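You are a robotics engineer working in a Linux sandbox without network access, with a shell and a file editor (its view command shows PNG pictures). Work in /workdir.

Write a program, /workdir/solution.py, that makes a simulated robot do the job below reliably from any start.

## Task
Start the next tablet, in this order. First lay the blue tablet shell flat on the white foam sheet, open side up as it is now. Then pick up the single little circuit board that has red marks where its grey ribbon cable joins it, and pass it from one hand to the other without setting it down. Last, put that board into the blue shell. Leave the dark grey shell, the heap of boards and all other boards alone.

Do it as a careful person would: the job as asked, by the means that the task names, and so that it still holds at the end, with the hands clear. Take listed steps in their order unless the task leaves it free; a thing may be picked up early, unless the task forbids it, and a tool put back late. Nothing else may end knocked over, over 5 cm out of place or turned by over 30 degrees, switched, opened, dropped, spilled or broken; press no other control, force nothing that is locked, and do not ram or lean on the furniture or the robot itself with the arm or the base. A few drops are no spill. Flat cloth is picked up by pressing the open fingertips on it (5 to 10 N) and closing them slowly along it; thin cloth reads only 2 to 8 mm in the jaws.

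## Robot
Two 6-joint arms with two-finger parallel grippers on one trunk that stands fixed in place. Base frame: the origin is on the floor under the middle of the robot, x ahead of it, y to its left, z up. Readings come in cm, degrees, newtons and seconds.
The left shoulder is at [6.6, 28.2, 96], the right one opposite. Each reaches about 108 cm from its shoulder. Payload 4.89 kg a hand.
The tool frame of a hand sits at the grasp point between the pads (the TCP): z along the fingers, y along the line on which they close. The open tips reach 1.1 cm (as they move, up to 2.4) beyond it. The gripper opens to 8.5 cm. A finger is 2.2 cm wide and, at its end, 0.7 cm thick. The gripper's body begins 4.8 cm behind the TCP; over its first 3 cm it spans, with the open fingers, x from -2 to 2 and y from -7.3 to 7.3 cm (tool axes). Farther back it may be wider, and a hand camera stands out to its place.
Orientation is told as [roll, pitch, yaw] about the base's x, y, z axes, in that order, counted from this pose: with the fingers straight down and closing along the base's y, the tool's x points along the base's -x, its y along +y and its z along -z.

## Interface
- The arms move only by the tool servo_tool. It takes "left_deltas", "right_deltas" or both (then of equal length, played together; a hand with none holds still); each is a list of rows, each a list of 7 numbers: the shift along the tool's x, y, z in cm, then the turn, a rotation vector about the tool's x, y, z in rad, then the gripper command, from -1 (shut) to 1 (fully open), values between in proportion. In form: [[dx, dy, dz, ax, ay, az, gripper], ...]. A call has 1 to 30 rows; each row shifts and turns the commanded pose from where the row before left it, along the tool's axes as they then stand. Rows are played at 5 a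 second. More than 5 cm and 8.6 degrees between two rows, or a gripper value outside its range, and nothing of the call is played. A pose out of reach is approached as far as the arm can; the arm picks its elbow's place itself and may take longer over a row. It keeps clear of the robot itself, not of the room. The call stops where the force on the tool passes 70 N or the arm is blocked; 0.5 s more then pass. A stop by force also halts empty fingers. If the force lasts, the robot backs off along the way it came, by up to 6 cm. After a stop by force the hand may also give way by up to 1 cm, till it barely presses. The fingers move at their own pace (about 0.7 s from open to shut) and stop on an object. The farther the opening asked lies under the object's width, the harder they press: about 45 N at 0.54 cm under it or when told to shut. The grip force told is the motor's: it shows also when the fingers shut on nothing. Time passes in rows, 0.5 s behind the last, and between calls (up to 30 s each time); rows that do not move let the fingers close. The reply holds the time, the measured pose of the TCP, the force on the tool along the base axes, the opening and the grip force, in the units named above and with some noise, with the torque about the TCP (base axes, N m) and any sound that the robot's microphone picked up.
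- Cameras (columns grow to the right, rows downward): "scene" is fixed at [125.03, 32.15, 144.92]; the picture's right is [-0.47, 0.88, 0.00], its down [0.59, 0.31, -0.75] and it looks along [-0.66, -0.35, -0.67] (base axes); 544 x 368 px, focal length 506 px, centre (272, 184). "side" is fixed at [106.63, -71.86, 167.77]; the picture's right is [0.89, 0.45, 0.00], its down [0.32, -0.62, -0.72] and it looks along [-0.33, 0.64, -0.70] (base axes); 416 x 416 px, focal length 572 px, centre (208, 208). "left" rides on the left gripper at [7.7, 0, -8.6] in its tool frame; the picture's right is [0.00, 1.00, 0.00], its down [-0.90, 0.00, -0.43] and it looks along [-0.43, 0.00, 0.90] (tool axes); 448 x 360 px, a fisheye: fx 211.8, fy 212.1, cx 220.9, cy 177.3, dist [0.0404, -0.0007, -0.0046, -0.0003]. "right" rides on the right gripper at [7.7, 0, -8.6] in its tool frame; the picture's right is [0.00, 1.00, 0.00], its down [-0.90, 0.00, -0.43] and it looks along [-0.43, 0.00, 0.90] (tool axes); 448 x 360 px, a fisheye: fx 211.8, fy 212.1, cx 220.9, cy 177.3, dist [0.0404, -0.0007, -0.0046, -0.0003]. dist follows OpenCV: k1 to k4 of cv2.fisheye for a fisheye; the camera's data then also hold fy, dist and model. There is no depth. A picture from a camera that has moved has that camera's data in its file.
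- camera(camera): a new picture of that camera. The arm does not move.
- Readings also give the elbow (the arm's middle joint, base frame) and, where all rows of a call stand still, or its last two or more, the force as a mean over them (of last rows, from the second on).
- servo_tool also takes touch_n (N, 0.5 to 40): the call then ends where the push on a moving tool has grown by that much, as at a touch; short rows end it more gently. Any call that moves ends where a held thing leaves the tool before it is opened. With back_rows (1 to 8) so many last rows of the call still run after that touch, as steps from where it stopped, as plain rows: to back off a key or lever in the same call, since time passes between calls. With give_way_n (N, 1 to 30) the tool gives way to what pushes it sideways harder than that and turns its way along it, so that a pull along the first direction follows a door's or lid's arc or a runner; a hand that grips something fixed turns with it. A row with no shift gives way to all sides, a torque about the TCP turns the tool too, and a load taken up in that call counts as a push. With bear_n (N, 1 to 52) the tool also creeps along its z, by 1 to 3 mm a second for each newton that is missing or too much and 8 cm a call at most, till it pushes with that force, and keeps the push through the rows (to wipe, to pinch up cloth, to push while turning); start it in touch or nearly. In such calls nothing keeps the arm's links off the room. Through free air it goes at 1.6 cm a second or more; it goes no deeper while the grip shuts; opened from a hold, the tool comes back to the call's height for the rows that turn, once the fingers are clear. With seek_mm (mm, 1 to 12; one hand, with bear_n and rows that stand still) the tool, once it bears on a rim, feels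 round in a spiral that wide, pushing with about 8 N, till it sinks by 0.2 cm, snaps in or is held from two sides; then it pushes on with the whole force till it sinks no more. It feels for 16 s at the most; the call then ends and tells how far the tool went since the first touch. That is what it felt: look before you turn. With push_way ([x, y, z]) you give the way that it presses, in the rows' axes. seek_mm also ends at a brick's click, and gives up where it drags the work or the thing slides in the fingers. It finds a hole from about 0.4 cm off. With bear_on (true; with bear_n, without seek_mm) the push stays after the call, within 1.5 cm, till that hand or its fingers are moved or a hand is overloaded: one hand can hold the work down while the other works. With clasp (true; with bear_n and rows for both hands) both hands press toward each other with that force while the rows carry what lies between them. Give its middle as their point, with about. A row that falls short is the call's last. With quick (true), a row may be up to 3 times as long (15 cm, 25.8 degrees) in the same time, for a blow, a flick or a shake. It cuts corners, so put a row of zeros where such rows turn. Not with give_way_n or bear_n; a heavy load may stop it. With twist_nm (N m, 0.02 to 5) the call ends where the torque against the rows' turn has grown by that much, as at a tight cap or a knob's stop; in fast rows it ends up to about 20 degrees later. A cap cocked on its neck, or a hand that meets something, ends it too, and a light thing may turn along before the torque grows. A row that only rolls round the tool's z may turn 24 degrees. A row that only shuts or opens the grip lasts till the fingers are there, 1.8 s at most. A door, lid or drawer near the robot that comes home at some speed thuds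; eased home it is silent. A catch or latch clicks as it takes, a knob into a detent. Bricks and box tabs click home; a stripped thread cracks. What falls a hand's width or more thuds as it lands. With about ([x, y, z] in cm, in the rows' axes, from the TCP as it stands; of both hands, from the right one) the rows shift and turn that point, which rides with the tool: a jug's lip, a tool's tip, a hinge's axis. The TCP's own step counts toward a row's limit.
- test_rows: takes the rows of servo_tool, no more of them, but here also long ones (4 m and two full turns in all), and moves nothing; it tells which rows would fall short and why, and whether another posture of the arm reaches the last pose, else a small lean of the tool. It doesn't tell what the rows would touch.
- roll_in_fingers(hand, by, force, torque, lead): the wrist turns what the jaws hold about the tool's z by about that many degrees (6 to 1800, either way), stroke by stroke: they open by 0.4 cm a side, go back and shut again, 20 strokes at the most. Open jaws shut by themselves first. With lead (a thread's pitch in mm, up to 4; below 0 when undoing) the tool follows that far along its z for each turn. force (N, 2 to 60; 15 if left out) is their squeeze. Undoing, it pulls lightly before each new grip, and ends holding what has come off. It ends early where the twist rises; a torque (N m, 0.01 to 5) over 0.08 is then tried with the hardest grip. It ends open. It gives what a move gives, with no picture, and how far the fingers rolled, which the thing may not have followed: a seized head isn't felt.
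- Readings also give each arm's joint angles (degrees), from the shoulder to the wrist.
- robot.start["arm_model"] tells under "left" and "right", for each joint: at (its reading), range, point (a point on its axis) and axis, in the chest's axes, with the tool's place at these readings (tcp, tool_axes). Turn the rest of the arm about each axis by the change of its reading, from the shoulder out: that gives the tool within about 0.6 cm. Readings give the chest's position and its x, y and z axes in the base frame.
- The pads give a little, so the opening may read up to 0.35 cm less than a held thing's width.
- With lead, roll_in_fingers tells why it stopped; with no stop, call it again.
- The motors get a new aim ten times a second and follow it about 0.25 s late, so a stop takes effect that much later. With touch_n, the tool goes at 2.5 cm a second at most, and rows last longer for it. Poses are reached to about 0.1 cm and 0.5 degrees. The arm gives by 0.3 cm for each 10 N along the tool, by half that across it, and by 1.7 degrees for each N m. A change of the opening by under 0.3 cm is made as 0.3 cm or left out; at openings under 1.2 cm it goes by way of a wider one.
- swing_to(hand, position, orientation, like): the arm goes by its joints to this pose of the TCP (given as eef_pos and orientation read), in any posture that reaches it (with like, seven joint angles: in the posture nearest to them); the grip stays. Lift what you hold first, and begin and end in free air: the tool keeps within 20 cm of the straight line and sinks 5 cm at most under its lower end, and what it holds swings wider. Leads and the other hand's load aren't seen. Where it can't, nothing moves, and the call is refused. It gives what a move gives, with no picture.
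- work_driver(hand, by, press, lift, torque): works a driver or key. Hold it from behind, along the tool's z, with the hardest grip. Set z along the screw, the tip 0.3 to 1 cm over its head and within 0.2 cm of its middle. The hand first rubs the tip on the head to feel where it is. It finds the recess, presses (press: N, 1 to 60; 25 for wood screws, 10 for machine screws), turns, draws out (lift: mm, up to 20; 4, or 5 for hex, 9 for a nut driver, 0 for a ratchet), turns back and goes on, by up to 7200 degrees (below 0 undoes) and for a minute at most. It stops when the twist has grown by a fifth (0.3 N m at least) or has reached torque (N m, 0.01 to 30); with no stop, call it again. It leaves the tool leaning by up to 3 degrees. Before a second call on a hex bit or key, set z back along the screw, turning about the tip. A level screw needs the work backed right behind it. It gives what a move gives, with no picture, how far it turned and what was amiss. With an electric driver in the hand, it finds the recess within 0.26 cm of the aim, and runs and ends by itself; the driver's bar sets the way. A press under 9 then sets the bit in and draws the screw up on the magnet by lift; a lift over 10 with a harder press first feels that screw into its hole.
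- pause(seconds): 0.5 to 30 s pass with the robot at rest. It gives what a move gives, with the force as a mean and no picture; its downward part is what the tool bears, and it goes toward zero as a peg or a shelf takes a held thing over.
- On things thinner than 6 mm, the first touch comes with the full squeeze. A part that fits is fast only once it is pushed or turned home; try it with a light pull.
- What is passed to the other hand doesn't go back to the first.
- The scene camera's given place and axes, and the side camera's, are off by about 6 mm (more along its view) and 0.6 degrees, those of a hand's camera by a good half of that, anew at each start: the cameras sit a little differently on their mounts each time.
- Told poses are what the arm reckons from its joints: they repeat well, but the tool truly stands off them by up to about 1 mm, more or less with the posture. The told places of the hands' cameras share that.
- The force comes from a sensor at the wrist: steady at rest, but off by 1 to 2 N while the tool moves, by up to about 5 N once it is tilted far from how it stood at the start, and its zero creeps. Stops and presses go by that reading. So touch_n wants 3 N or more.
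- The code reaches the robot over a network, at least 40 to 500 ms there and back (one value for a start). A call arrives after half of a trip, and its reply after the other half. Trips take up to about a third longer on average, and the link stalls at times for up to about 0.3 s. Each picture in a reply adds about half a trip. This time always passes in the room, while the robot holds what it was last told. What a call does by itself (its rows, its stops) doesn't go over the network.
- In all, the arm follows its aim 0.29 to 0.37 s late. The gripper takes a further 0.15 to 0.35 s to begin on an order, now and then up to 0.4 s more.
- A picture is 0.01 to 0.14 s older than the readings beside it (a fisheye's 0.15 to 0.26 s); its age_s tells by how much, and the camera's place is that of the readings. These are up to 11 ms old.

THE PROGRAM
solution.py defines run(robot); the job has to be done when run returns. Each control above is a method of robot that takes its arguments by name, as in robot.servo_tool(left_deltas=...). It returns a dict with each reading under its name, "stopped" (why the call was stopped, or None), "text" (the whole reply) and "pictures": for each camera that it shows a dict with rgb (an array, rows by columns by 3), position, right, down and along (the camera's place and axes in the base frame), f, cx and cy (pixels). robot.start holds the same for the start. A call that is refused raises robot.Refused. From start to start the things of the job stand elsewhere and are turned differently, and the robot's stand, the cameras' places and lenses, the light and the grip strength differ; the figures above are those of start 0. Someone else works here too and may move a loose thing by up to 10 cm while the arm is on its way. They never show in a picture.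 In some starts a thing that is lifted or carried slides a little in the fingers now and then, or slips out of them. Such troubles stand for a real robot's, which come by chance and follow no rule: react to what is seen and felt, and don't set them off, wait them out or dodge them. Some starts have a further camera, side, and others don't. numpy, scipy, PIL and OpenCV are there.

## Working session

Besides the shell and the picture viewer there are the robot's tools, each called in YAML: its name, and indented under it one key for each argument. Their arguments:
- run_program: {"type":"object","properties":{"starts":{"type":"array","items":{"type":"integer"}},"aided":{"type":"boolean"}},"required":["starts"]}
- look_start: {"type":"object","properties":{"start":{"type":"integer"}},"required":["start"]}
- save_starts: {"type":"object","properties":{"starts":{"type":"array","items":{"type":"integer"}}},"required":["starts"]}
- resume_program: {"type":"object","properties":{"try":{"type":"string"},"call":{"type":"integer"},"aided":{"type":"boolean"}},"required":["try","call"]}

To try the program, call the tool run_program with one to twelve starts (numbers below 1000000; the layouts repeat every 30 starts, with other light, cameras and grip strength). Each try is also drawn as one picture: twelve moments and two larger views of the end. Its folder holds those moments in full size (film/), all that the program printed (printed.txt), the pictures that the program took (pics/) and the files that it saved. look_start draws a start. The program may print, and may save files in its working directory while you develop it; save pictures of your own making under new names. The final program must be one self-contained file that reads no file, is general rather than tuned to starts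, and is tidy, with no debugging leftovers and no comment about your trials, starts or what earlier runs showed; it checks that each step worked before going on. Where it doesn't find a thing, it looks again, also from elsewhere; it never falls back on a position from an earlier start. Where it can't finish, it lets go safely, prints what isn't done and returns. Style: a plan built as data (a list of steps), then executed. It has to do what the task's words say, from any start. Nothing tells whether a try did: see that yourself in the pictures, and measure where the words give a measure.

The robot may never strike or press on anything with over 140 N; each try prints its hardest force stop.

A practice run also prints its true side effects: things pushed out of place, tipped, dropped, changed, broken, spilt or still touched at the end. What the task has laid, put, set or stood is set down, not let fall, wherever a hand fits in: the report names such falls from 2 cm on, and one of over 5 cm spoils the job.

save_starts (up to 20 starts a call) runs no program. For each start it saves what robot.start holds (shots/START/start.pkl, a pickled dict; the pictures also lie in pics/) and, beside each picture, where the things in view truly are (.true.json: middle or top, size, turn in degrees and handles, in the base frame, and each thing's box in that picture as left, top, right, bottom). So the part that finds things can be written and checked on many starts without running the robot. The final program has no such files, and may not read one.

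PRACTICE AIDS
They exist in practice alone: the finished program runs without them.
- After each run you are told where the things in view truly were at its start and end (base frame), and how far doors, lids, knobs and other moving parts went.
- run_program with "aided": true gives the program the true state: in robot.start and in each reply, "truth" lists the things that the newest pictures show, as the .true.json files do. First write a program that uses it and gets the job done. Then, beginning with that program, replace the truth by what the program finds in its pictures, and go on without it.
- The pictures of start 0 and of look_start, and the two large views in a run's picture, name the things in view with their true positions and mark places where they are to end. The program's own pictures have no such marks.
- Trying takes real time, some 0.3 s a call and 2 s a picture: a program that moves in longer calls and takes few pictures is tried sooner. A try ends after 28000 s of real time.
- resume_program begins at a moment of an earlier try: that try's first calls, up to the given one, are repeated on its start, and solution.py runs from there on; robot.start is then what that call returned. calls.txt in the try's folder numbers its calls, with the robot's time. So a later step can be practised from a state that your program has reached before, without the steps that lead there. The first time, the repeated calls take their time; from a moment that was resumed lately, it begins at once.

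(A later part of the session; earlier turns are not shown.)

```bash
cd /workdir && cat src/e_job.py
```

```text
# ---------------------------------------------------------------- the job

GIVER, TAKER = "right", "left"
LOOKOUTS = [(78, 16, 112, 90), (70, 8, 110, 0), (84, 10, 106, -70), (72, 22, 114, 40)]
GOOD_MATCH, RED_MATCH = 0.62, 0.3
PINCH_OPENING, BOARD_OPENING = 2.0, 4.0
LOW_CARRY, HIGH_CARRY = 0.5, 3.5
FOAM_THICKNESS = 0.28
RIBBON_UP = -22
SHELL_IN_HAND = (0.7, 0.7, 1.0, 3.0, 5.0, 5.0)
BOARD_IN_HAND = (0.2, 0.5, 0.4, 2.0, 2.0, 8.0)
SLIDES = [(y, z, roll) for roll in (0, -15, 15, -30) for y in (0, 0.7, -0.7) for z in (0, -0.6)]
BOARD_LOOSE = (2.0, 2.0, 1.0, 15.0, 3.0, 3.0)


def board_grip(end, lean, along, depth):
    """The tool's pose in the board's frame: on its long edges at one end (-1 or 1), leaning out over that end.

    The lowest corner of the fingertips lies `along` from the board's middle and `depth` under its top.
    An upright hand has its camera outward, away from the other hand; a flat one has it on top.
    """
    upright = lean < 30
    tool = pose(0, end * along, -depth, roll=-end * lean) @ pose(yaw=(-90 if upright else 90) * end) @ DOWN
    return tool @ pose(-1.1 if upright else 1.1, 0, -tip_reach(2 * BOARD_HALF[0]))


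GRIP_ON_SPONGE = board_grip(-1, 0, 3.05, 0.75)
GRIP_ON_BENCH = board_grip(-1, 15, 2.5, BOARD_THICKNESS)
GRIP_FROM_HAND = board_grip(1, 68, 0.95, 1.0)
GRIPS_AFTER_PASS = [board_grip(end, lean, 1.0, BOARD_THICKNESS) for lean in (15, 35, 45) for end in (1, -1)]


def level(frame, z):
    return pose(*place_of(frame)[:2], z, yaw_of(frame))


def within(shell, points, margin):
    return np.all(box_distance(apply(np.linalg.inv(shell), points)[..., :2], -SHELL_HALF, SHELL_HALF) < -margin)


class Job:
    """What is known about the things, and the steps that act on them. A pose of None means: not known."""

    def __init__(self, robot):
        self.arms = Arms(robot)
        self.foam = self.shell = self.board = None
        self.holder = self.in_hand = self.picked_from = None
        self.passed = self.finished = False
        self.views, self.surveys, self.calibrated, self.mishaps = [], 0, set(), []

    # -- looking

    def overview(self):
        """Pictures of the whole bench as it is now, each time from another place."""
        if not self.views:
            x, y, z, yaw = LOOKOUTS[self.surveys % len(LOOKOUTS)]
            self.surveys += 1
            for hand in SIDE:
                if self.holder is None:
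                    self.use(hand)
                    self.arms.travel(hand, pose(x, SIDE[hand] * y + 6, z, -SIDE[hand] * yaw) @ DOWN, WIDE_OPEN)
                    self.views.append(self.arms.look(hand))
                    self.arms.park(hand)
            self.views += [self.arms.look(name) for name in self.arms.fixed_cameras]
        return self.views

    def use(self, hand):
        """Make room for a hand."""
        if self.holder != OTHER[hand]:
            self.arms.park(OTHER[hand])

    def find(self, pattern, z, name):
        views = self.overview()
        sightings = [fit(pattern, views, guess) for guess in search(pattern, views, *WORK_AREA, z, count=2)]
        best = max(sightings, key=score_of, default=None)
        if best is None or best.score < 0.5:
            raise Setback(f"the {name} is not to be seen")
        return best.pose

    def find_foam(self):
        foam = self.find(FOAM, FOAM_Z, "foam sheet")
        self.foam = pose(*place_of(foam), wrap(yaw_of(foam), 180))
        self.arms.obstacles = equipment(self.foam)

    def find_board(self):
        heights = (BOARD_ON_SPONGE_Z, BENCH_Z + 0.5)
        sightings = [fit(BOARD, [view], guess) for view in self.overview() for z in heights
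                     for guess in search(BOARD, [view], *WORK_AREA, z)]
        tried = []
        for sighting in sorted(sightings, key=score_of, reverse=True):
            spot = place_of(sighting.pose)
            if len(tried) == 3 or any(np.linalg.norm(spot[:2] - other[:2]) < 3 for other in tried):
                continue
            tried.append(spot)
            hand = self.hand_for(spot)
            view = self.arms.look_at(hand, spot, 19, 0, 10)
            close = max((fit(BOARD, [view], guess) for z in heights
                         for guess in search(BOARD, [view], spot[:2] - 7, spot[:2] + 7, z, coarse=1)),
                        key=score_of)
            if close.score > GOOD_MATCH and fit(MARKS, [view], close.pose, (0.1, 0.1, 0, 0, 0, 0), blurs=(1.5,)).score > RED_MATCH:
                board = self.measure_board(hand, close.pose, [view])
                if OTHER[hand] not in self.calibrated:
                    self.measure_board(OTHER[hand], board, [])
                self.board = board
                return
        raise Setback("the board with the red marks is not to be seen")

    def measure_board(self, hand, guess, views):
        """The board's pose from several sides. The first time, that also shows how the camera sits on the hand."""
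        self.use(hand)
        new = hand not in self.calibrated
        for distance, spin, slant in ((17, 80, 0), (17, 0, 32), (17, -80, 0))[:3 if new else 1]:
            views = views + [self.arms.look_at(hand, place_of(guess), distance, spin, slant)]
        mount = self.arms.mounts[hand]
        sighting = fit(BOARD, views, guess, LYING if new else BOARD_LOOSE, mount if new else None, (5.0, 3.0, 1.5))
        if sighting.score < GOOD_MATCH or np.linalg.norm(mount) > 1.5:
            mount *= not new
            raise Setback("the pictures of the board do not agree")
        self.calibrated.add(hand)
        self.views += views
        return sighting.pose

    def hand_for(self, point):
        hand = "left" if point[1] > 12 else "right"
        self.use(hand)
        return hand

    def find_shell(self):
        guess = self.find(SHELL, SHELL_Z, "blue shell")
        hand = self.hand_for(place_of(guess))
        view = self.arms.look_at(hand, place_of(guess), 28, 0, 5)
        shell = self.refit(SHELL, view, guess, "blue shell")
        self.views += [view, self.look_at_foam()]
        self.shell = shell

    @staticmethod
    def refit(pattern, view, guess, name, freedom=LYING):
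        sighting = fit(pattern, [view], guess, freedom, blurs=(5.0, 3.0, 1.5))
        if sighting.score < GOOD_MATCH:
            raise Setback(f"the {name} is not where it was expected")
        return sighting.pose

    def look_at_foam(self):
        self.use("right")
        view = self.arms.look_at("right", place_of(self.foam), 27, 65, 5)
        foam, self.foam = self.foam, None
        self.foam = self.refit(FOAM_BORDER, view, foam, "foam sheet")
        return view

    # -- the shell

    def shell_on_foam(self):
        return foam_distance(apply(between(self.foam, self.shell), SHELL_OUTLINE)).max() < 1.0

    def move_shell(self):
        """Carry the shell to the foam, or to where another pinch can take over."""
        self.put_board_back()
        bench = Bench(self.overview(), self.foam, self.shell, self.board)
        leg = plan_leg(bench, self.shell, self.arms.obstacles, self.mishaps)
        hand = leg.pinch.hand
        shell, self.shell, self.views = self.shell, None, []
        self.use(hand)
        try:
            self.carry_shell(bench, leg, self.pinch_shell(leg.pinch, shell))
        finally:
            self.let_go(hand, PINCH_OPENING)
        shell = shell_poses(leg.path[-1])
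        if bench.gaps(shell)[2] < 0:
            self.shell = self.refit(SHELL, self.look_at_foam(), raised(shell, FOAM_THICKNESS), "blue shell")

    def pinch_shell(self, pinch, shell):
        """Shut the fingers on the shell's wall; returns the tool's pose in the shell's frame."""
        arms, hand, planned = self.arms, pinch.hand, shell
        arms.travel(hand, raised(shell @ pinch.tool, 7), PINCH_OPENING)
        for height in (2.0, 0.6):
            shell = self.refit(SHELL, arms.look(hand), shell, "blue shell")
            distance, angle = difference(planned, shell)
            if distance > 1.5 or angle > 6:
                raise Setback("the blue shell has moved")
            arms.creep(hand, raised(shell @ pinch.tool, height))
        touched = arms.feel_down(hand, 1.1)
        if not touched or arms.tool(hand)[2, 3] > (shell @ pinch.tool)[2, 3] + 0.45:
            self.mishaps.append(pinch.spot)
            raise Setback("the fingers did not come down beside the shell's wall")
        if not 0.08 < arms.grip(hand, SHUT) < 0.9:
            self.mishaps.append(pinch.spot)
            raise Setback("the fingers missed the shell's wall")
        return between(shell, arms.tool(hand))

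    def carry_shell(self, bench, leg, grip):
        """Slide the shell out from under the ribbon if need be, lift it, and carry it along the path."""
        arms, hand = self.arms, leg.pinch.hand
        path = shell_poses(leg.path)
        path[0] = arms.tool(hand) @ np.linalg.inv(grip)
        _, ribbon, foam = bench.gaps(path)
        free = np.flatnonzero(ribbon < 1.5).max(initial=-1) + 1
        if free:
            free = min(free, len(path) - 1)
            arms.follow(hand, raised(path[:free + 1], LOW_CARRY) @ grip, 1.0)
        near = max(free, np.argmax(np.append(foam[:-1] < 3, True)) - 1)
        for first, last in ((free, near), (near, len(path) - 1)):
            arms.follow(hand, raised(path[first:last + 1], HIGH_CARRY) @ grip, 1.3)
            grip = self.shell_grip(hand, grip)
        floor = raised(path[-1], FOAM_THICKNESS if foam[-1] < 0 else 0)
        arms.follow(hand, [raised(floor, HIGH_CARRY) @ grip, raised(floor, 1.2) @ grip], 0.6)

    def shell_grip(self, hand, grip):
        """See how the shell hangs in the fingers now."""
        tool = self.arms.tool(hand)
        shell = self.refit(SHELL, self.arms.look(hand), tool @ np.linalg.inv(grip), "blue shell", SHELL_IN_HAND)
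        if self.arms.opening(hand) < 0.08 or shell[2, 3] < SHELL_Z + 1:
            raise Setback("the shell has slipped out of the fingers")
        return between(shell, tool)

    def let_go(self, hand, opening):
        """Set down whatever the hand holds, and lift the fingers clear."""
        arms = self.arms
        if arms.asked[hand] == SHUT and arms.opening(hand) > 0.08:
            arms.feel_down(hand, arms.tool(hand)[2, 3] - BENCH_Z - 1)
            arms.rise(hand, 0.1)
            arms.grip(hand, opening)
        arms.rise(hand, 3)

    # -- the board

    def board_in_shell(self):
        corners = [(x * BOARD_HALF[0], y * BOARD_HALF[1], 0) for x in (-1, 1) for y in (-1, 1)]
        return (self.passed and self.holder is None and self.board[2, 3] < BENCH_Z + 2
                and within(self.shell, apply(self.board, corners), 0))

    def pick_board(self):
        arms, hand = self.arms, TAKER if self.passed else GIVER
        on_sponge = self.board[2, 3] > BOARD_ON_SPONGE_Z - 1
        board = level(self.board, BOARD_ON_SPONGE_Z if on_sponge else self.board[2, 3])
        grips = GRIPS_AFTER_PASS if self.passed else [GRIP_ON_SPONGE if on_sponge else GRIP_ON_BENCH]
        grips = [pose(yaw=turn) @ grip for turn in (0, -13, 13) for grip in grips]
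        grip = next((grip for grip in grips if arms.fits(hand, board @ grip)), None)
        if grip is None:
            raise Setback(f"the {hand} hand cannot get at the board")
        self.board, self.views = None, []
        self.use(hand)
        arms.travel(hand, raised(board @ grip, 6), 6.0)
        try:
            for height in (2.0, 0.9):
                board = self.refit(BOARD, arms.look(hand), board, "board")
                arms.asked[hand] = BOARD_OPENING
                arms.creep(hand, raised(board @ grip, height))
            if on_sponge:
                arms.follow(hand, [board @ grip], 0.3)
            else:
                arms.feel_down(hand, 1.6)
                self.scoop(hand)
            arms.grip(hand, SHUT)
            self.picked_from = arms.tool(hand)
            self.holder, self.in_hand = hand, between(self.picked_from, board)
            unwind = -10 * np.sign(posture(hand, self.picked_from).spin)
            self.carry_board([raised(board, 1.0), raised(board, 1.7) @ pose(yaw=unwind, pitch=RIBBON_UP)], 0.6)
            self.check_held()
        except Setback:
            self.holder = self.board = None
            self.let_go(hand, BOARD_OPENING)
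            raise

    def scoop(self, hand):
        """Close the fingers slowly while they bear lightly on the surface."""
        rows = []
        for opening in np.linspace(BOARD_OPENING, 1.8, 8):
            self.arms.asked[hand] = opening
            rows.append(self.arms.row(hand))
        self.arms.play(hand, rows, bear_n=6)

    def holds_board(self, hand):
        return self.arms.asked[hand] == SHUT and abs(self.arms.opening(hand) - 2 * BOARD_HALF[0]) < 0.45

    def carry_board(self, poses, pace):
        self.arms.follow(self.holder, np.array(poses) @ np.linalg.inv(self.in_hand), pace)

    def check_held(self):
        if not self.holds_board(self.holder):
            raise Setback("the board is not in the fingers")
        self.board = self.arms.tool(self.holder) @ self.in_hand

    def see_held_board(self):
        """Measure with both hands' cameras how the board sits in the fingers; it may have slid."""
        self.check_held()
        views = [self.arms.look(hand) for hand in SIDE]
        best = Sighting(self.board, 0, 0)
        for y, z, roll in SLIDES:
            if best.score < 0.75:
                guess = self.board @ pose(0, y, z, roll=roll)
                best = max(best, fit(BOARD_FACE, views, guess, BOARD_IN_HAND, blurs=(3.0, 2.0, 1.2)), key=score_of)
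        if best.score < 0.55:
            raise Setback("the board does not show in the fingers")
        self.board, self.in_hand = best.pose, between(self.arms.tool(self.holder), best.pose)

    def put_board_back(self):
        """Free the hand that holds the board: it goes back where it was picked up, or down where it is."""
        if self.holder:
            hand, self.holder = self.holder, None
            if not self.passed:
                self.arms.follow(hand, [raised(self.picked_from, 2.5)], 1.5)
            self.let_go(hand, BOARD_OPENING)
            self.board, self.views = None, []
            raise Setback("the board had to be put down again")

    def berths(self):
        """Level poses of the board on the shell's floor that have the ribbon inside too, the roomiest first."""
        floor = BENCH_Z + FOAM_THICKNESS + SHELL_FLOOR + BOARD_THICKNESS
        axis = pose(*place_of(self.shell)[:2], floor, wrap(yaw_of(self.shell) + 90, 180))
        poses = [axis @ pose(x, y, 0, yaw) for x, y in ((-4.5, -1), (-4.5, 0.5), (-6, -1), (-6, 0.5), (-7.5, -1), (-6, 2), (-7.5, -2.5))
                 for yaw in (15, 8, 22, 0, -10, 30)]
        return [berth for berth in poses if within(self.shell, apply(berth, [(RIBBON_TIP, 0, 0)]), 2)]

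    def pass_board(self):
        """Hand the board over, low above the shell, with its ribbon held up clear of the rim."""
        arms = self.arms
        berths = np.array(self.berths())[:, None]
        stations = raised(berths, 3.8) @ pose(pitch=RIBBON_UP, roll=[18, 14, 22, 10])
        room = np.minimum(leeway(GIVER, stations @ np.linalg.inv(self.in_hand), arms.obstacles),
                          leeway(TAKER, stations @ GRIP_FROM_HAND, arms.obstacles))
        room = np.minimum(room, 1 + leeway(TAKER, raised(berths, 0.8) @ pose(roll=21) @ GRIP_FROM_HAND, arms.obstacles))
        if room.max() < 0:
            raise Setback("there is no place where both hands reach the board")
        station = stations.reshape(-1, 4, 4)[np.argmax(np.minimum(room, 1.5))]
        now = arms.tool(GIVER) @ self.in_hand
        if difference(now, station)[0] > 2:
            tools = [frame @ np.linalg.inv(self.in_hand) for frame in (now, raised(station, 0.7))]
            arms.follow(GIVER, sweep(GIVER, *tools, 20), 1.3)
        self.carry_board([station], 1.0)
        self.check_held()
        try:
            arms.travel(TAKER, raised(self.board @ GRIP_FROM_HAND @ pose(z=-10), 3), BOARD_OPENING + 0.4)
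            for distance in (5.0, 2.5):
                arms.follow(TAKER, [self.board @ GRIP_FROM_HAND @ pose(z=-distance)], 1.0)
                self.see_held_board()
            arms.creep(TAKER, self.board @ GRIP_FROM_HAND, 0.4)
            arms.grip(TAKER, SHUT)
            if not self.holds_board(TAKER):
                raise Setback(f"the {TAKER} hand did not get the board")
        except Setback:
            arms.grip(TAKER, BOARD_OPENING + 0.4)
            arms.follow(TAKER, [arms.tool(TAKER) @ pose(z=-6)], 1.0)
            raise
        arms.grip(GIVER, BOARD_OPENING)
        self.holder, self.in_hand, self.passed = TAKER, between(arms.tool(TAKER), self.board), True
        away = pose(*(self.board[:3, :3] @ (0, -1.5, 0))) @ arms.tool(GIVER)
        arms.follow(GIVER, [away @ pose(z=-2), raised(away @ pose(z=-4), 6)], 1.0)
        arms.park(GIVER)

    def put_board(self):
        """Lower the board onto the shell's floor, as flat as the arm's room allows, and let go."""
        arms, hand = self.arms, self.holder
        self.check_held()
        grip = np.linalg.inv(self.in_hand)
        steep = tilt_of(grip @ DOWN) < 50
        rolls = [0] if steep else (15, 18, 21, 25, 30)
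        berths = sorted(self.berths(), key=lambda berth: sum(difference(level(self.board, berth[2, 3]), berth)))
        landings = [raised(berth, BOARD_HALF[1] * np.sin(np.radians(roll))) @ pose(roll=roll) for berth in berths for roll in rolls]
        landing = next((landing for landing in landings if arms.fits(hand, landing @ grip)), None)
        if landing is None:
            raise Setback(f"the {hand} hand does not reach into the shell")
        above = raised(landing, max(self.board[2, 3] - landing[2, 3], 3)) @ pose(pitch=RIBBON_UP)
        arms.follow(hand, sweep(hand, arms.tool(hand), above @ grip, 1 + int(sum(difference(self.board, above)) / 5)), 1.0)
        self.carry_board([raised(landing, 1.5) @ pose(pitch=RIBBON_UP + 4), raised(landing, 0.8)], 0.6)
        self.holder = self.board = None
        self.let_go(hand, BOARD_OPENING)
        self.board = level(landing, berths[0][2, 3])

    def finish(self):
        """Look the result over from above, and take both hands away."""
        view = self.look_at_foam()
        shell, self.shell = self.shell, None
        self.shell = self.refit(SHELL, view, shell, "blue shell")
        board, self.board = self.board, None
        self.board = self.refit(BOARD, view, board, "board")
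        for hand in SIDE:
            self.arms.park(hand)
        self.finished = True

    def recover(self):
        """After a setback nothing seen before is trusted to be where it was."""
        self.views = []
        if self.holder and not self.holds_board(self.holder):
            self.holder = self.board = None


Step = namedtuple("Step", "name act done tries")
PLAN = [
    Step("find the foam sheet", Job.find_foam, lambda job: job.foam is not None, 5),
    Step("find the board with the red marks", Job.find_board, lambda job: job.board is not None, 10),
    Step("find the blue shell", Job.find_shell, lambda job: job.shell is not None, 12),
    Step("lay the shell on the foam", Job.move_shell, Job.shell_on_foam, 10),
    Step("pick up the board", Job.pick_board, lambda job: job.holder or job.board_in_shell(), 8),
    Step("pass the board to the other hand", Job.pass_board, lambda job: job.passed, 6),
    Step("put the board into the shell", Job.put_board, Job.board_in_shell, 5),
    Step("check the result and clear the hands", Job.finish, lambda job: job.finished, 4),
]


def run(robot):
    """Do the first step of the plan that is not done, till none is left; a setback can undo an earlier one."""
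    job, tries = Job(robot), dict.fromkeys(PLAN, 0)
    while step := next((step for step in PLAN if not step.done(job)), None):
        if tries[step] == step.tries:
            give_up(job, step)
            return
        tries[step] += 1
        try:
            step.act(job)
        except (Setback, robot.Refused) as trouble:
            print(f"Trying to {step.name}: {trouble}.")
            job.recover()
    print("Done: the shell lies on the foam, and the board, passed from hand to hand, lies in the shell.")


def give_up(job, step):
    for action in (job.put_board_back, lambda: job.arms.park("left"), lambda: job.arms.park("right")):
        try:
            action()
        except (Setback, job.arms.robot.Refused) as trouble:
            print(f"While letting go: {trouble}.")
    print("Not done: " + "; ".join(later.name for later in PLAN[PLAN.index(step):]) + ".")
```

```bash
cd /workdir && cat dev/harness.py dev/common.py dev/sub.py; ls runs/012_start1 runs/012_start1/film
```

```text
# ======== DEV HARNESS (not part of the final program) ========
import pickle as _pk, time as _tm, traceback as _tb
np.set_printoptions(precision=2, suppress=True, linewidth=220)
_T = {}; _fits = []; _now = [0]
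def _log(*a):
    with open('log.txt', 'a') as f: print('%6.1f' % _now[0], *a, file=f)
def _p(P): return np.array([*P[:3, 3], *Rotation.from_matrix(P[:3, :3]).as_euler('xyz', degrees=True)[::-1]])
def _truth(r):
    seen = {}
    for t in r.get('truth', []) or []: seen.setdefault(t['name'], t)
    out = []
    for n, t in seen.items():
        if n in ('tablet shell', 'returned board', 'foam sheet', 'sponge', 'screw shaker', 'wrist strap'):
            k = (t['centre'], t.get('yaw'), t.get('tilt'), t.get('foot_top_z'))
            o = _T.get(n)
            if o is None or k != (o['centre'], o.get('yaw'), o.get('tilt'), o.get('foot_top_z')): out.append('%s%s' % (n.split()[-1 if n != 'foam sheet' else 0], k))
            _T[n] = t
    return ' '.join(out)
class _Robot:
    def __init__(s, r): s.r = r; s.start = r.start; s.Refused = r.Refused; s.n = 0; _log('start', _truth(r.start))
    def camera(s, **k):
        r = s.r.camera(**k); s.n += 1; _log('#%d cam' % s.n, k['camera'], _truth(r)); return r
    def servo_tool(s, **k):
        r = s.r.servo_tool(**k); s.n += 1; _now[0] = r['time']; h = 'left' if 'left_deltas' in k else 'right'
        _log('#%d' % s.n, h, len(k[h + '_deltas']), {a: b for a, b in k.items() if 'deltas' not in a} or '', r[h + '_eef_pos'], r[h + '_orientation'], 'F', r[h + '_wrist_force'], 'o', r[h + '_opening'], (r['stopped'] or '')[:50], _truth(r), *[l for l in r['text'].split('\n') if 'sound' in l or 'heard' in l])
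        return r
_fit = fit
def fit(pattern, views, guess, freedom=LYING, mount=None, blurs=(3.0, 1.5)):
    r = _fit(pattern, views, guess, freedom, mount, blurs)
    name = [n for n in ('FOAM', 'FOAM_BORDER', 'SHELL', 'BOARD', 'BOARD_FACE', 'MARKS') if globals()[n] is pattern][0]
    t = _T.get({'S': 'tablet shell', 'F': 'foam sheet'}.get(name[0], 'returned board'))
    e = '' if t is None else np.array([*(r.pose[:3, 3] - t['centre']), wrap(yaw_of(r.pose) - (t.get('yaw') or 0)), tilt_of(r.pose) - (t.get('tilt') or 0)])
    if r.score > 0.55 or len(blurs) != 2:
        _log('  fit', name, len(views), _p(r.pose), 'score %.2f seen %.2f' % (r.score, r.seen), 'ERR', e, '' if mount is None else ('mount', mount))
    if len(blurs) != 2: _fits.append((name, [(v.lens, v.tool, v.opening, None if v.mount is None else v.mount.copy()) for v in views], guess, freedom, mount is not None, blurs, t, r.pose, r.score, _now[0]))
    return r
_plan = plan_leg
def plan_leg(bench, shell, obstacles, mishaps):
    cv2.imwrite('clutter%d.png' % _now[0], np.uint8(np.clip(bench.clutter[::-1, ::-1] * 40 + 100, 0, 255)))
    l = _plan(bench, shell, obstacles, mishaps); g = bench.gaps(shell_poses(l.path))
    _log('  LEG', l.pinch.hand, 'spot', l.pinch.spot, 'lean %.0f' % (180 - tilt_of(l.pinch.tool)), l.path[0], l.path[-1], 'edge', bench.edge, 'clut %.1f' % g[0].min()); return l
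def _wrap(step):
    def act(job):
        _log('=== ', step.name)
        try: step.act(job)
        except Exception as e: _log('!!! ', repr(e)); raise
    return step._replace(act=act)
PLAN = [_wrap(s) for s in PLAN]
_run = run
def run(robot):
    try: _run(_Robot(robot))
    except Exception: _log(_tb.format_exc()); raise
    finally:
        with open('fits.pkl', 'wb') as f: _pk.dump(_fits, f)
import sys,pickle,json,glob,time,os
for f in sorted(glob.glob('/workdir/src/[a-e]_*.py')): exec(compile(open(f).read(),f,'exec'))
np.set_printoptions(precision=2,suppress=True,linewidth=200)
def start(s):
    st=pickle.load(open(f'/workdir/shots/{s}/start.pkl','rb'))
    T={}
    for f in sorted(glob.glob(f'/workdir/shots/{s}/pics/*.true.json')):
        d=json.load(open(f)); d=d if isinstance(d,list) else d.get('things',d)
        for t in d: T.setdefault(t['name'],t)
    V={}
    for c,p in st['pictures'].items():
        if c in SIDE:
            r,pi,y=st[c+'_orientation']; V[c]=View(p,pose(*st[c+'_eef_pos'],y,pi,r)@DOWN,st[c+'_opening'],np.zeros(3))
        else: V[c]=View(p)
    return st,V,T
def hand_view(f,opening):
    p=json.load(open(f.replace('.png','.json'))); p={k:(np.array(v) if isinstance(v,list) else v) for k,v in p.items()}
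    p['rgb']=cv2.imread(f)[:,:,::-1].copy()
    A=np.column_stack([p['right'],p['down'],p['along']]); 
    a=np.arctan2(.4307,.9025); C=np.column_stack([[0,1,0],[-np.cos(a),0,-np.sin(a)],[-np.sin(a),0,np.cos(a)]])
    T=np.eye(4); T[:3,:3]=A@C.T; T[:3,3]=p['position']-T[:3,:3]@HAND_CAMERA
    return View(p,T,opening,np.zeros(3))
def masked(v):
    h,w=v.rgb.shape[:2]; r,c=np.mgrid[:h,:w]; x=(c-v.lens['cx'])/v.lens['f']; y=(r-v.lens['cy'])/v.lens['f']; t=np.hypot(x,y)+1e-9; th=t/(1+.04*t*t)
    d=np.stack([x/t*np.sin(th),y/t*np.sin(th),np.cos(th)],-1)@v.axes.T
    m=v.sees((v.origin()+30*d).reshape(-1,3)).reshape(h,w)
    im=v.rgb.copy(); im[~m,0]+=70; return np.clip(im,0,255).astype(np.uint8)[:,:,::-1]
def err(P,t): return np.array([*(P[:2,3]-t['centre'][:2]),wrap(yaw_of(P)-(t.get('yaw') or 0))])
def sheet(ims,cols,out='/workdir/v/a.png',scale=1):
    h=max(i.shape[0] for i in ims); w=max(i.shape[1] for i in ims); M=np.zeros(((len(ims)+cols-1)//cols*h,cols*w,3),np.uint8)
    for k,i in enumerate(ims): M[k//cols*h:k//cols*h+i.shape[0],k%cols*w:k%cols*w+i.shape[1]]=i if i.ndim==3 else i[...,None]
    cv2.imwrite(out,cv2.resize(M,None,fx=scale,fy=scale,interpolation=cv2.INTER_CUBIC if scale>1 else cv2.INTER_AREA))
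def load_fits(run):
    out=[]
    for name,vs,guess,freedom,cal,blurs,t,res,score,now in pickle.load(open(f'/workdir/runs/{run}/fits.pkl','rb')):
        out.append(dict(name=name,views=[View(*v) for v in vs],guess=guess,freedom=freedom,cal=cal,blurs=blurs,t=t,res=res,score=score,now=now))
    return out
def rect(v,F,half=3.2,step=0.025):
    P=grid((-half,-half),(half,half),step); X=apply(F,P.reshape(-1,3)); rc=v.pixels(X).astype(np.float32)
    im=cv2.remap(v.rgb.astype(np.uint8),rc[1].reshape(P.shape[:2]),rc[0].reshape(P.shape[:2]),cv2.INTER_CUBIC)[:,:,::-1].copy()
    m=v.sees(X).reshape(P.shape[:2]); im[~m,2]=np.clip(im[~m,2].astype(int)+50,0,255)
    if half<6:
        val=(draw_board(P)[0]>.7).astype(np.uint8); cs,_=cv2.findContours(val,cv2.RETR_LIST,cv2.CHAIN_APPROX_NONE); cv2.drawContours(im,cs,-1,(0,255,0),1)
    return im
def sub(f,a,b,n=1):
    f='/workdir/src/'+{'a':'a_geometry.py','b':'b_vision.py','c':'c_planner.py','d':'d_arms.py','e':'e_job.py'}.get(f,f)
    s=open(f).read(); assert s.count(a)==n,(f,s.count(a),a); open(f,'w').write(s.replace(a,b))
runs/012_start1:
calls.txt
clutter150.png
clutter77.png
film
film.png
fits.pkl
log.txt
pics
printed.txt
solution.py

runs/012_start1/film:
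00_0s.png
01_19s.png
02_33s.png
03_52s.png
04_78s.png
05_101s.png
06_117s.png
07_141s.png
08_171s.png
09_205s.png
10_236s.png
11_264s.png
```

```bash
cd /workdir && cat runs/012_start1/log.txt | cut -c1-220 | tail -75
```

```text
 161.5 #65 cam right 
 161.5   fit SHELL 1 [ 91.68  10.83  76.35 -69.46   0.     0.  ] score 0.86 seen 0.61 ERR [-0.12  0.03 -0.05  0.54  0.  ] 
 164.2 #66 right 4 {'touch_n': 8} [89.55, 2.31, 79.26] [0.1, -12.0, 20.5] F [-0.4, 0.0, -0.6] o 2.05  
 166.8 #67 right 9 {'touch_n': 4} [89.56, 2.32, 78.68] [0.2, -12.0, 20.5] F [-0.2, 0.3, 0.1] o 2.05 stopped in row 8 (right hand): the force on the to 
 169.1 #68 right 4  [89.56, 2.32, 78.71] [0.2, -12.0, 20.5] F [-0.1, 0.6, -0.2] o 0.4  shell([91.8, 10.7, 76.4], -69.0, 0, [76.0, 76.7])
 171.1 #69 right 5  [90.07, 1.12, 82.12] [0.0, -11.9, 19.1] F [-0.4, 0.7, -1.5] o 0.44  shell([92.6, 9.5, 79.4], -71.0, 3, [78.6, 80.2])
 171.1 #70 cam right 
 171.1   fit SHELL 1 [ 92.58   9.28  79.03 -70.78   2.63  -0.74] score 0.89 seen 0.51 ERR [-0.02 -0.22 -0.37  0.22 -0.27] 
 178.5 #71 right 28  [97.01, -20.02, 83.15] [-2.7, -12.8, 0.3] F [-0.9, 0.2, -2.3] o 0.44  shell([102.2, -13.2, 80.1], -90.0, 6, [78.8, 81.4])
 178.5 #72 cam right shell([102.2, -13.1, 80.1], -90.0, 6, [78.8, 81.4])
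 178.5   fit SHELL 1 [102.   -13.82  80.22 -89.8   -1.91  -0.32] score 0.84 seen 0.50 ERR [-0.2  -0.72  0.12  0.2  -4.07] 
 181.7 #73 right 6  [97.1, -19.64, 80.5] [-0.7, -12.9, -0.6] F [-0.4, 0.1, -1.1] o 0.44  shell([102.4, -12.7, 77.7], -91.0, 4, [76.6, 78.8])
 185.6 #74 right 25 {'touch_n': 4} [97.16, -19.66, 78.88] [-0.6, -13.1, -0.6] F [-0.5, -0.2, 0.3] o 0.4 stopped in row 15 (right hand): the force on the t shell([102.4, -12.6, 76.6], -90.0, 0, [76.2, 76.9])
 187.0 #75 right 2  [97.15, -19.66, 78.95] [-0.6, -13.1, -0.6] F [-0.7, -0.3, -1.0] o 0.4  shell([102.4, -12.6, 76.6], -90.0, 0, [76.2, 77.0])
 189.2 #76 right 4  [97.15, -19.66, 78.96] [-0.6, -13.1, -0.6] F [-0.5, -0.2, -0.4] o 2.0  shell([102.4, -12.6, 76.5], -91.0, 0, [76.2, 76.9])
 191.1 #77 right 4  [97.13, -19.68, 81.93] [-0.6, -13.1, -0.6] F [-0.3, 0.0, -1.8] o 2.0  
 192.9 #78 right 4  [97.15, -19.66, 87.02] [-0.6, -13.1, -0.6] F [-0.1, 0.2, -1.5] o 2.0  
 196.6 #79 right 13  [96.76, -9.88, 94.02] [-18.3, -8.3, 83.2] F [-0.9, -0.1, -1.2] o 8.51  
 196.6 #80 cam right 
 196.6   fit FOAM_BORDER 1 [102.16 -13.3   76.05  -0.15   0.     0.  ] score 0.92 seen 1.00 ERR [ 0.06 -0.    0.05 -0.15  0.  ] 
 196.6   fit SHELL 1 [102.42 -12.69  76.63 -90.72   0.     0.  ] score 0.91 seen 1.00 ERR [ 0.02 -0.09  0.13  0.28  0.  ] 
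 196.6 ===  pick up the board
 201.6 #81 right 16  [78.86, -16.11, 87.16] [0.0, -0.1, 179.7] F [-0.1, 0.0, -0.5] o 6.05  
 201.6 #82 cam right 
 201.6   fit BOARD 1 [ 76.92 -16.11  79.5   89.24   0.     0.  ] score 0.92 seen 1.00 ERR [-0.08 -0.11  0.1  -0.76  0.  ] 
 205.3 #83 right 10 {'touch_n': 8} [78.88, -16.07, 83.06] [0.0, -0.1, 179.1] F [0.3, 0.0, 0.1] o 4.05  
 205.3 #84 cam right 
 205.3   fit BOARD 1 [ 76.88 -16.11  79.5   89.3    0.     0.  ] score 0.93 seen 0.84 ERR [-0.12 -0.11  0.1  -0.7   0.  ] 
 207.8 #85 right 4 {'touch_n': 8} [78.78, -16.1, 81.99] [0.0, -0.1, 179.1] F [0.2, -0.4, -0.2] o 4.05  
 209.7 #86 right 4  [78.91, -16.14, 81.25] [-0.1, 0.4, 179.6] F [-0.1, 0.2, 1.7] o 4.05  board([77.1, -16.1, 79.4], 90.0, 1, [79.1, 79.6])
 212.5 #87 right 4  [78.91, -16.12, 81.27] [-0.1, 0.4, 179.6] F [-0.3, -0.1, 2.5] o 2.49  board([77.1, -16.2, 79.3], 90.0, 3, [79.0, 79.6]) sponge([77.1, -16.0, 77.7], None, None, None)
 215.5 #88 right 10  [78.71, -17.16, 82.84] [-22.1, 0.3, 169.3] F [-0.6, 0.4, -0.7] o 2.49  board([77.0, -16.1, 81.0], 80.0, 23, [80.3, 81.7]) sponge([77.0, -16.2, 77.6], None, None, None)
 215.5 ===  pass the board to the other hand
 220.4 #89 right 21  [95.6, -17.34, 82.24] [-22.5, -12.3, 125.1] F [-0.7, -0.1, -0.9] o 1.17 stopped in row 21 (right hand): the held thing lef board([94.2, -14.5, 76.8], 39.0, 8, [76.3, 77.3])
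 220.4 !!!  Setback('the right arm stopped: stopped in row 21 (right hand): the held thing left the tool; the commanded pose is now the measured one')
 220.4 ===  find the board with the red marks
 222.2 #90 right 4  [95.58, -17.36, 86.96] [-22.5, -12.3, 125.1] F [-0.6, 0.0, -1.4] o 0.0  
 227.1 #91 right 19  [50.02, -25.95, 106.1] [0.1, 0.0, 0.3] F [0.5, -0.2, -0.9] o 8.51  
 231.1 #92 left 15  [83.98, 15.93, 105.93] [0.3, -0.1, 70.1] F [0.4, 0.5, -0.7] o 8.47  
 231.1 #93 cam left 
 235.8 #94 left 15  [50.01, 38.12, 105.77] [0.0, -0.4, -0.4] F [0.3, 0.3, 0.1] o 8.51  
 239.3 #95 right 13  [82.83, -4.54, 105.88] [0.3, -0.3, -67.9] F [-0.1, -0.2, -0.2] o 8.51  
 239.3 #96 cam right 
 243.7 #97 right 13  [49.97, -26.09, 105.95] [0.2, 0.1, 0.1] F [0.2, -0.1, -0.7] o 8.51  
 243.7 #98 cam scene 
 243.7 #99 cam side 
 243.7   fit BOARD 1 [ 93.07 -13.62  79.5   41.54   0.     0.  ] score 0.65 seen 1.00 ERR [-1.13  0.88  2.7   2.54 -8.  ] 
 243.7   fit BOARD 1 [ 94.2  -14.96  76.5   41.4    0.     0.  ] score 0.79 seen 1.00 ERR [ 0.   -0.46 -0.3   2.4  -8.  ] 
 243.7   fit BOARD 1 [ 94.59 -14.57  79.5   39.67   0.     0.  ] score 0.77 seen 1.00 ERR [ 0.39 -0.07  2.7   0.67 -8.  ] 
 243.7   fit BOARD 1 [ 93.18 -15.57  76.5   39.31   0.     0.  ] score 0.79 seen 1.00 ERR [-1.02 -1.07 -0.3   0.31 -8.  ] 
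 243.7   fit BOARD 1 [ 94.12 -15.19  79.5   37.03   0.     0.  ] score 0.89 seen 1.00 ERR [-0.08 -0.69  2.7  -1.97 -8.  ] 
 243.7   fit BOARD 1 [ 94.49 -13.96  76.5   37.     0.     0.  ] score 0.90 seen 1.00 ERR [ 0.29  0.54 -0.3  -2.   -8.  ] 
 252.7 #100 right 16  [96.12, -13.41, 87.47] [0.1, -15.2, 17.6] F [-0.7, -0.4, -1.3] o 8.51  
 252.7 #101 cam right 
 252.7   fit BOARD 1 [ 94.3  -14.58  76.5   38.2    0.     0.  ] score 0.89 seen 1.00 ERR [ 0.1  -0.08 -0.3  -0.8  -8.  ] 
 252.7   fit MARKS 1 [ 94.27 -14.54  76.5   38.2    0.     0.  ] score 0.91 seen 1.00 ERR [ 0.07 -0.04 -0.3  -0.8  -8.  ] 
 257.6 #102 right 14  [91.87, -7.39, 85.01] [-9.8, -1.5, 97.3] F [-0.3, -0.1, -1.0] o 8.51  
 257.6 #103 cam right 
 257.6   fit BOARD 2 [ 94.1  -14.65  76.97  38.87   6.26   5.12] score 0.90 seen 1.00 ERR [-0.1  -0.15  0.17 -0.13  0.08] 
 257.6 ===  pick up the board
 257.6 !!!  Setback('the right hand cannot get at the board')
 257.6 ===  pick up the board
 257.6 !!!  Setback('the right hand cannot get at the board')
 257.6 ===  pick up the board
 257.6 !!!  Setback('the right hand cannot get at the board')
 257.6 ===  pick up the board
 257.6 !!!  Setback('the right hand cannot get at the board')
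 257.6 ===  pick up the board
 257.6 !!!  Setback('the right hand cannot get at the board')
 257.6 ===  pick up the board
 257.6 !!!  Setback('the right hand cannot get at the board')
 257.6 ===  pick up the board
 257.6 !!!  Setback('the right hand cannot get at the board')
 260.0 #104 right 2  [91.83, -7.37, 87.01] [-9.8, -1.5, 97.2] F [-0.1, 0.1, -1.3] o 8.51  
 264.2 #105 right 16  [50.09, -26.17, 106.04] [0.2, 0.2, 0.2] F [0.6, -0.4, -0.9] o 8.51  
```

```bash
cd /workdir && for s in 1 2 3 4 5 6; do echo "=== start $s"; grep -E "===|!!!|LEG" runs/012_start$s/log.txt | cut -c1-170 | uniq; done; sed -n '/pick up the board/,$p' runs/012_start3/log.txt | cut -c1-230
```

```text
=== start 1
   0.0 ===  find the foam sheet
  18.2 ===  find the board with the red marks
  61.9 ===  find the blue shell
  77.8 ===  lay the shell on the foam
  77.8   LEG left spot 3 lean 0 [91.74 14.9   4.74] [ 91.74  10.9  -70.26] edge 65.0 clut 4.2
 122.0 ===  find the blue shell
 150.6 ===  lay the shell on the foam
 150.6   LEG right spot 1 lean 12 [ 91.87  10.82 -69.79] [102.15 -13.35 -90.08] edge 65.0 clut 5.1
 196.6 ===  pick up the board
 215.5 ===  pass the board to the other hand
 220.4 !!!  Setback('the right arm stopped: stopped in row 21 (right hand): the held thing left the tool; the commanded pose is now the measured one')
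 220.4 ===  find the board with the red marks
 257.6 ===  pick up the board
 257.6 !!!  Setback('the right hand cannot get at the board')
 257.6 ===  pick up the board
 257.6 !!!  Setback('the right hand cannot get at the board')
 257.6 ===  pick up the board
 257.6 !!!  Setback('the right hand cannot get at the board')
 257.6 ===  pick up the board
 257.6 !!!  Setback('the right hand cannot get at the board')
 257.6 ===  pick up the board
 257.6 !!!  Setback('the right hand cannot get at the board')
 257.6 ===  pick up the board
 257.6 !!!  Setback('the right hand cannot get at the board')
 257.6 ===  pick up the board
 257.6 !!!  Setback('the right hand cannot get at the board')
=== start 2
   0.0 ===  find the foam sheet
  17.5 ===  find the board with the red marks
  56.8 ===  find the blue shell
  71.0 ===  lay the shell on the foam
  71.0   LEG right spot 3 lean 12 [77.18 11.77 92.04] [ 97.07 -13.2   90.32] edge 60.0 clut 4.4
 119.3 ===  pick up the board
 136.5 ===  pass the board to the other hand
 168.7 ===  put the board into the shell
 180.9 ===  check the result and clear the hands
=== start 3
   0.0 ===  find the foam sheet
  18.9 ===  find the board with the red marks
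  62.4 ===  find the blue shell
  77.7 ===  lay the shell on the foam
  77.7   LEG right spot 0 lean 12 [73.03 15.39 -3.89] [ 97.06  -3.25 -89.64] edge 60.0 clut 4.1
 134.2 ===  pick up the board
 153.7 ===  pass the board to the other hand
 188.6 ===  put the board into the shell
 201.9 ===  check the result and clear the hands
=== start 4
   0.0 ===  find the foam sheet
  16.8 ===  find the board with the red marks
  54.1 ===  find the blue shell
  67.6 ===  lay the shell on the foam
  67.6   LEG right spot 2 lean 0 [ 63.4    4.59 164.88] [ 92.17 -13.38  90.48] edge 54.0 clut 2.9
 116.3 ===  pick up the board
 132.8 ===  pass the board to the other hand
 163.9 ===  put the board into the shell
 175.6 ===  check the result and clear the hands
=== start 5
   0.0 ===  find the foam sheet
  16.8 ===  find the board with the red marks
  54.1 ===  find the blue shell
  66.9 ===  lay the shell on the foam
  66.9   LEG right spot 3 lean 12 [69.3  18.96 81.29] [97.24 -3.38 89.75] edge 59.5 clut 4.8
 114.6 ===  pick up the board
 130.8 ===  pass the board to the other hand
 160.5 ===  put the board into the shell
 172.1 ===  check the result and clear the hands
=== start 6
   0.0 ===  find the foam sheet
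  16.5 ===  find the board with the red marks
  54.7 ===  find the blue shell
  68.2 ===  lay the shell on the foam
  68.2   LEG right spot 1 lean 12 [ 86.55  14.35 -91.86] [102.05  -8.11 -89.89] edge 63.0 clut 5.6
 112.6 ===  pick up the board
 128.0 ===  pass the board to the other hand
 157.5 ===  put the board into the shell
 168.5 ===  check the result and clear the hands
 134.2 ===  pick up the board
 139.2 #53 right 15  [73.93, -6.03, 87.14] [0.1, 0.0, -179.7] F [0.2, 0.1, 0.1] o 6.05  
 139.2 #54 cam right 
 139.2   fit BOARD 1 [71.87 -6.1  79.5  90.17  0.    0.  ] score 0.93 seen 1.00 ERR [-0.13 -0.1   0.1   0.17  0.  ] 
 143.0 #55 right 10 {'touch_n': 8} [73.82, -6.05, 83.06] [0.1, -0.1, -179.7] F [0.1, -0.6, 0.4] o 4.03  
 143.0 #56 cam right 
 143.0   fit BOARD 1 [71.85 -6.11 79.5  90.31  0.    0.  ] score 0.93 seen 0.84 ERR [-0.15 -0.11  0.1   0.31  0.  ] 
 145.6 #57 right 4 {'touch_n': 8} [73.83, -6.11, 82.04] [0.1, -0.1, -179.7] F [0.2, -0.2, 0.9] o 4.03  
 147.7 #58 right 5  [73.81, -6.13, 81.24] [0.0, 0.1, -179.7] F [0.3, -0.2, 3.3] o 4.03  board([72.0, -6.0, 79.3], 90.0, 1, [79.2, 79.5])
 150.6 #59 right 4  [73.76, -6.08, 81.26] [-0.1, 0.5, -179.7] F [1.0, 0.0, 3.7] o 2.5  board([72.0, -6.1, 79.3], 90.0, 2, [79.0, 79.5])
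 153.7 #60 right 10  [73.59, -7.15, 82.74] [-22.2, 0.1, 170.3] F [0.8, 0.3, -0.8] o 2.5  board([71.9, -6.2, 80.9], 80.0, 23, [80.2, 81.6])
 153.7 ===  pass the board to the other hand
 159.0 #61 right 21  [92.88, -5.94, 82.14] [-23.3, -15.8, 111.9] F [0.4, 0.3, -0.4] o 2.5  board([92.7, -3.6, 80.9], 15.0, 30, [79.6, 82.2])
 160.4 #62 right 2  [92.9, -5.91, 81.47] [-22.9, -16.4, 111.8] F [1.0, 0.0, -0.3] o 2.5  board([92.7, -3.6, 80.2], 15.0, 30, [78.9, 81.6])
 165.5 #63 left 20  [87.12, 5.23, 91.04] [-32.1, 45.2, 80.9] F [-1.3, 0.8, -0.8] o 4.42  
 168.4 #64 left 9  [89.32, 1.94, 85.02] [-31.8, 45.1, 81.5] F [-1.3, 1.6, -0.5] o 4.42  board([92.7, -3.5, 80.2], 15.0, 30, [78.9, 81.6])
 168.4 #65 cam left 
 168.4 #66 cam right 
 168.4   fit BOARD_FACE 2 [ 92.62  -3.41  80.35  13.91 -21.78  21.84] score 0.77 seen 1.00 ERR [-0.08  0.09  0.15 -1.09  0.46] 
 171.7 #67 left 4  [90.34, 0.11, 83.68] [-29.9, 42.2, 82.7] F [-0.8, 1.0, -0.4] o 4.42  board([92.7, -3.6, 80.2], 15.0, 30, [78.9, 81.6])
 171.7 #68 cam left board([92.7, -3.5, 80.2], 15.0, 30, [78.9, 81.6])
 171.7 #69 cam right 
 171.7   fit BOARD_FACE 2 [ 92.61  -3.4   80.33  13.64 -22.27  22.02] score 0.79 seen 1.00 ERR [-0.09  0.1   0.13 -1.36  0.92] 
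 175.9 #70 left 8 {'touch_n': 8} [91.37, -1.39, 82.01] [-30.3, 41.6, 82.4] F [-1.2, 0.9, -0.7] o 4.42  
 178.4 #71 left 4  [91.39, -1.36, 82.02] [-30.4, 41.6, 82.4] F [0.2, 1.1, -0.7] o 2.53  
 180.7 #72 right 4  [92.87, -5.89, 81.47] [-22.9, -16.4, 111.9] F [0.8, 0.5, -0.7] o 4.0  board([92.7, -3.6, 80.2], 15.0, 30, [78.9, 81.5])
 184.2 #73 right 12  [92.39, -8.74, 90.44] [-22.9, -16.4, 111.9] F [0.5, 0.5, -1.1] o 4.0  
 188.6 #74 right 17  [50.08, -26.14, 106.0] [0.3, 0.1, 0.2] F [0.5, 0.0, 0.4] o 8.51  
 188.6 ===  put the board into the shell
 190.3 #75 left 3  [91.74, -1.33, 81.95] [-29.9, 44.3, 76.2] F [-1.2, 0.6, -0.4] o 2.53  board([92.8, -3.7, 80.2], 9.0, 27, [79.0, 81.5])
 193.2 #76 left 9  [91.91, -1.25, 79.85] [0.6, 49.9, 105.8] F [-1.0, 0.6, -0.5] o 2.53  board([92.6, -3.7, 78.1], 16.0, 17, [77.3, 78.9])
 196.2 #77 left 20 {'touch_n': 4} [91.91, -1.31, 78.79] [0.4, 50.2, 105.6] F [-1.5, 0.8, -0.8] o 2.5 stopped in row 10 (left hand): the force on the to shell([97.1, -2.6, 76.5], -89.0, 0, [76.2, 76.9]) board([92.6, -3.8, 77.1], 16
 197.7 #78 left 2  [91.92, -1.31, 78.91] [0.4, 50.2, 105.6] F [-1.5, 1.1, -1.2] o 2.5  board([92.6, -3.8, 77.2], 16.0, 14, [76.5, 77.9])
 200.0 #79 left 4  [91.93, -1.29, 78.87] [0.4, 50.1, 105.6] F [-1.0, 1.2, -0.8] o 4.0  board([92.6, -3.7, 76.5], 16.0, 0, [76.3, 76.6])
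 201.9 #80 left 4  [91.95, -1.28, 81.96] [0.3, 50.1, 105.6] F [-1.0, 0.8, -0.8] o 4.0  
 201.9 ===  check the result and clear the hands
 203.8 #81 left 4  [91.98, -1.28, 86.96] [0.3, 50.1, 105.5] F [-1.1, 1.3, -1.6] o 4.0  
 209.1 #82 left 21  [49.94, 37.88, 106.15] [0.0, 0.1, -0.1] F [0.3, 0.0, 0.0] o 8.51  
 213.4 #83 right 16  [91.38, -0.33, 93.97] [-18.3, -8.1, 89.6] F [0.2, 0.2, 0.2] o 8.51  
 213.4 #84 cam right 
 213.4   fit FOAM_BORDER 1 [97.09 -3.17 76.05  0.41  0.    0.  ] score 0.92 seen 1.00 ERR [-0.01  0.13  0.05  0.41  0.  ] 
 213.4   fit SHELL 1 [ 97.19  -2.51  76.63 -89.51   0.     0.  ] score 0.87 seen 1.00 ERR [ 0.09  0.09  0.13 -0.51  0.  ] 
 213.4   fit BOARD 1 [92.46 -3.81 76.68 15.88  0.    0.  ] score 0.93 seen 1.00 ERR [-0.14 -0.11  0.18 -0.12  0.  ] 
 218.7 #85 right 16  [49.93, -25.91, 106.0] [0.2, -0.1, -0.3] F [0.3, -0.2, -0.3] o 8.51  
```

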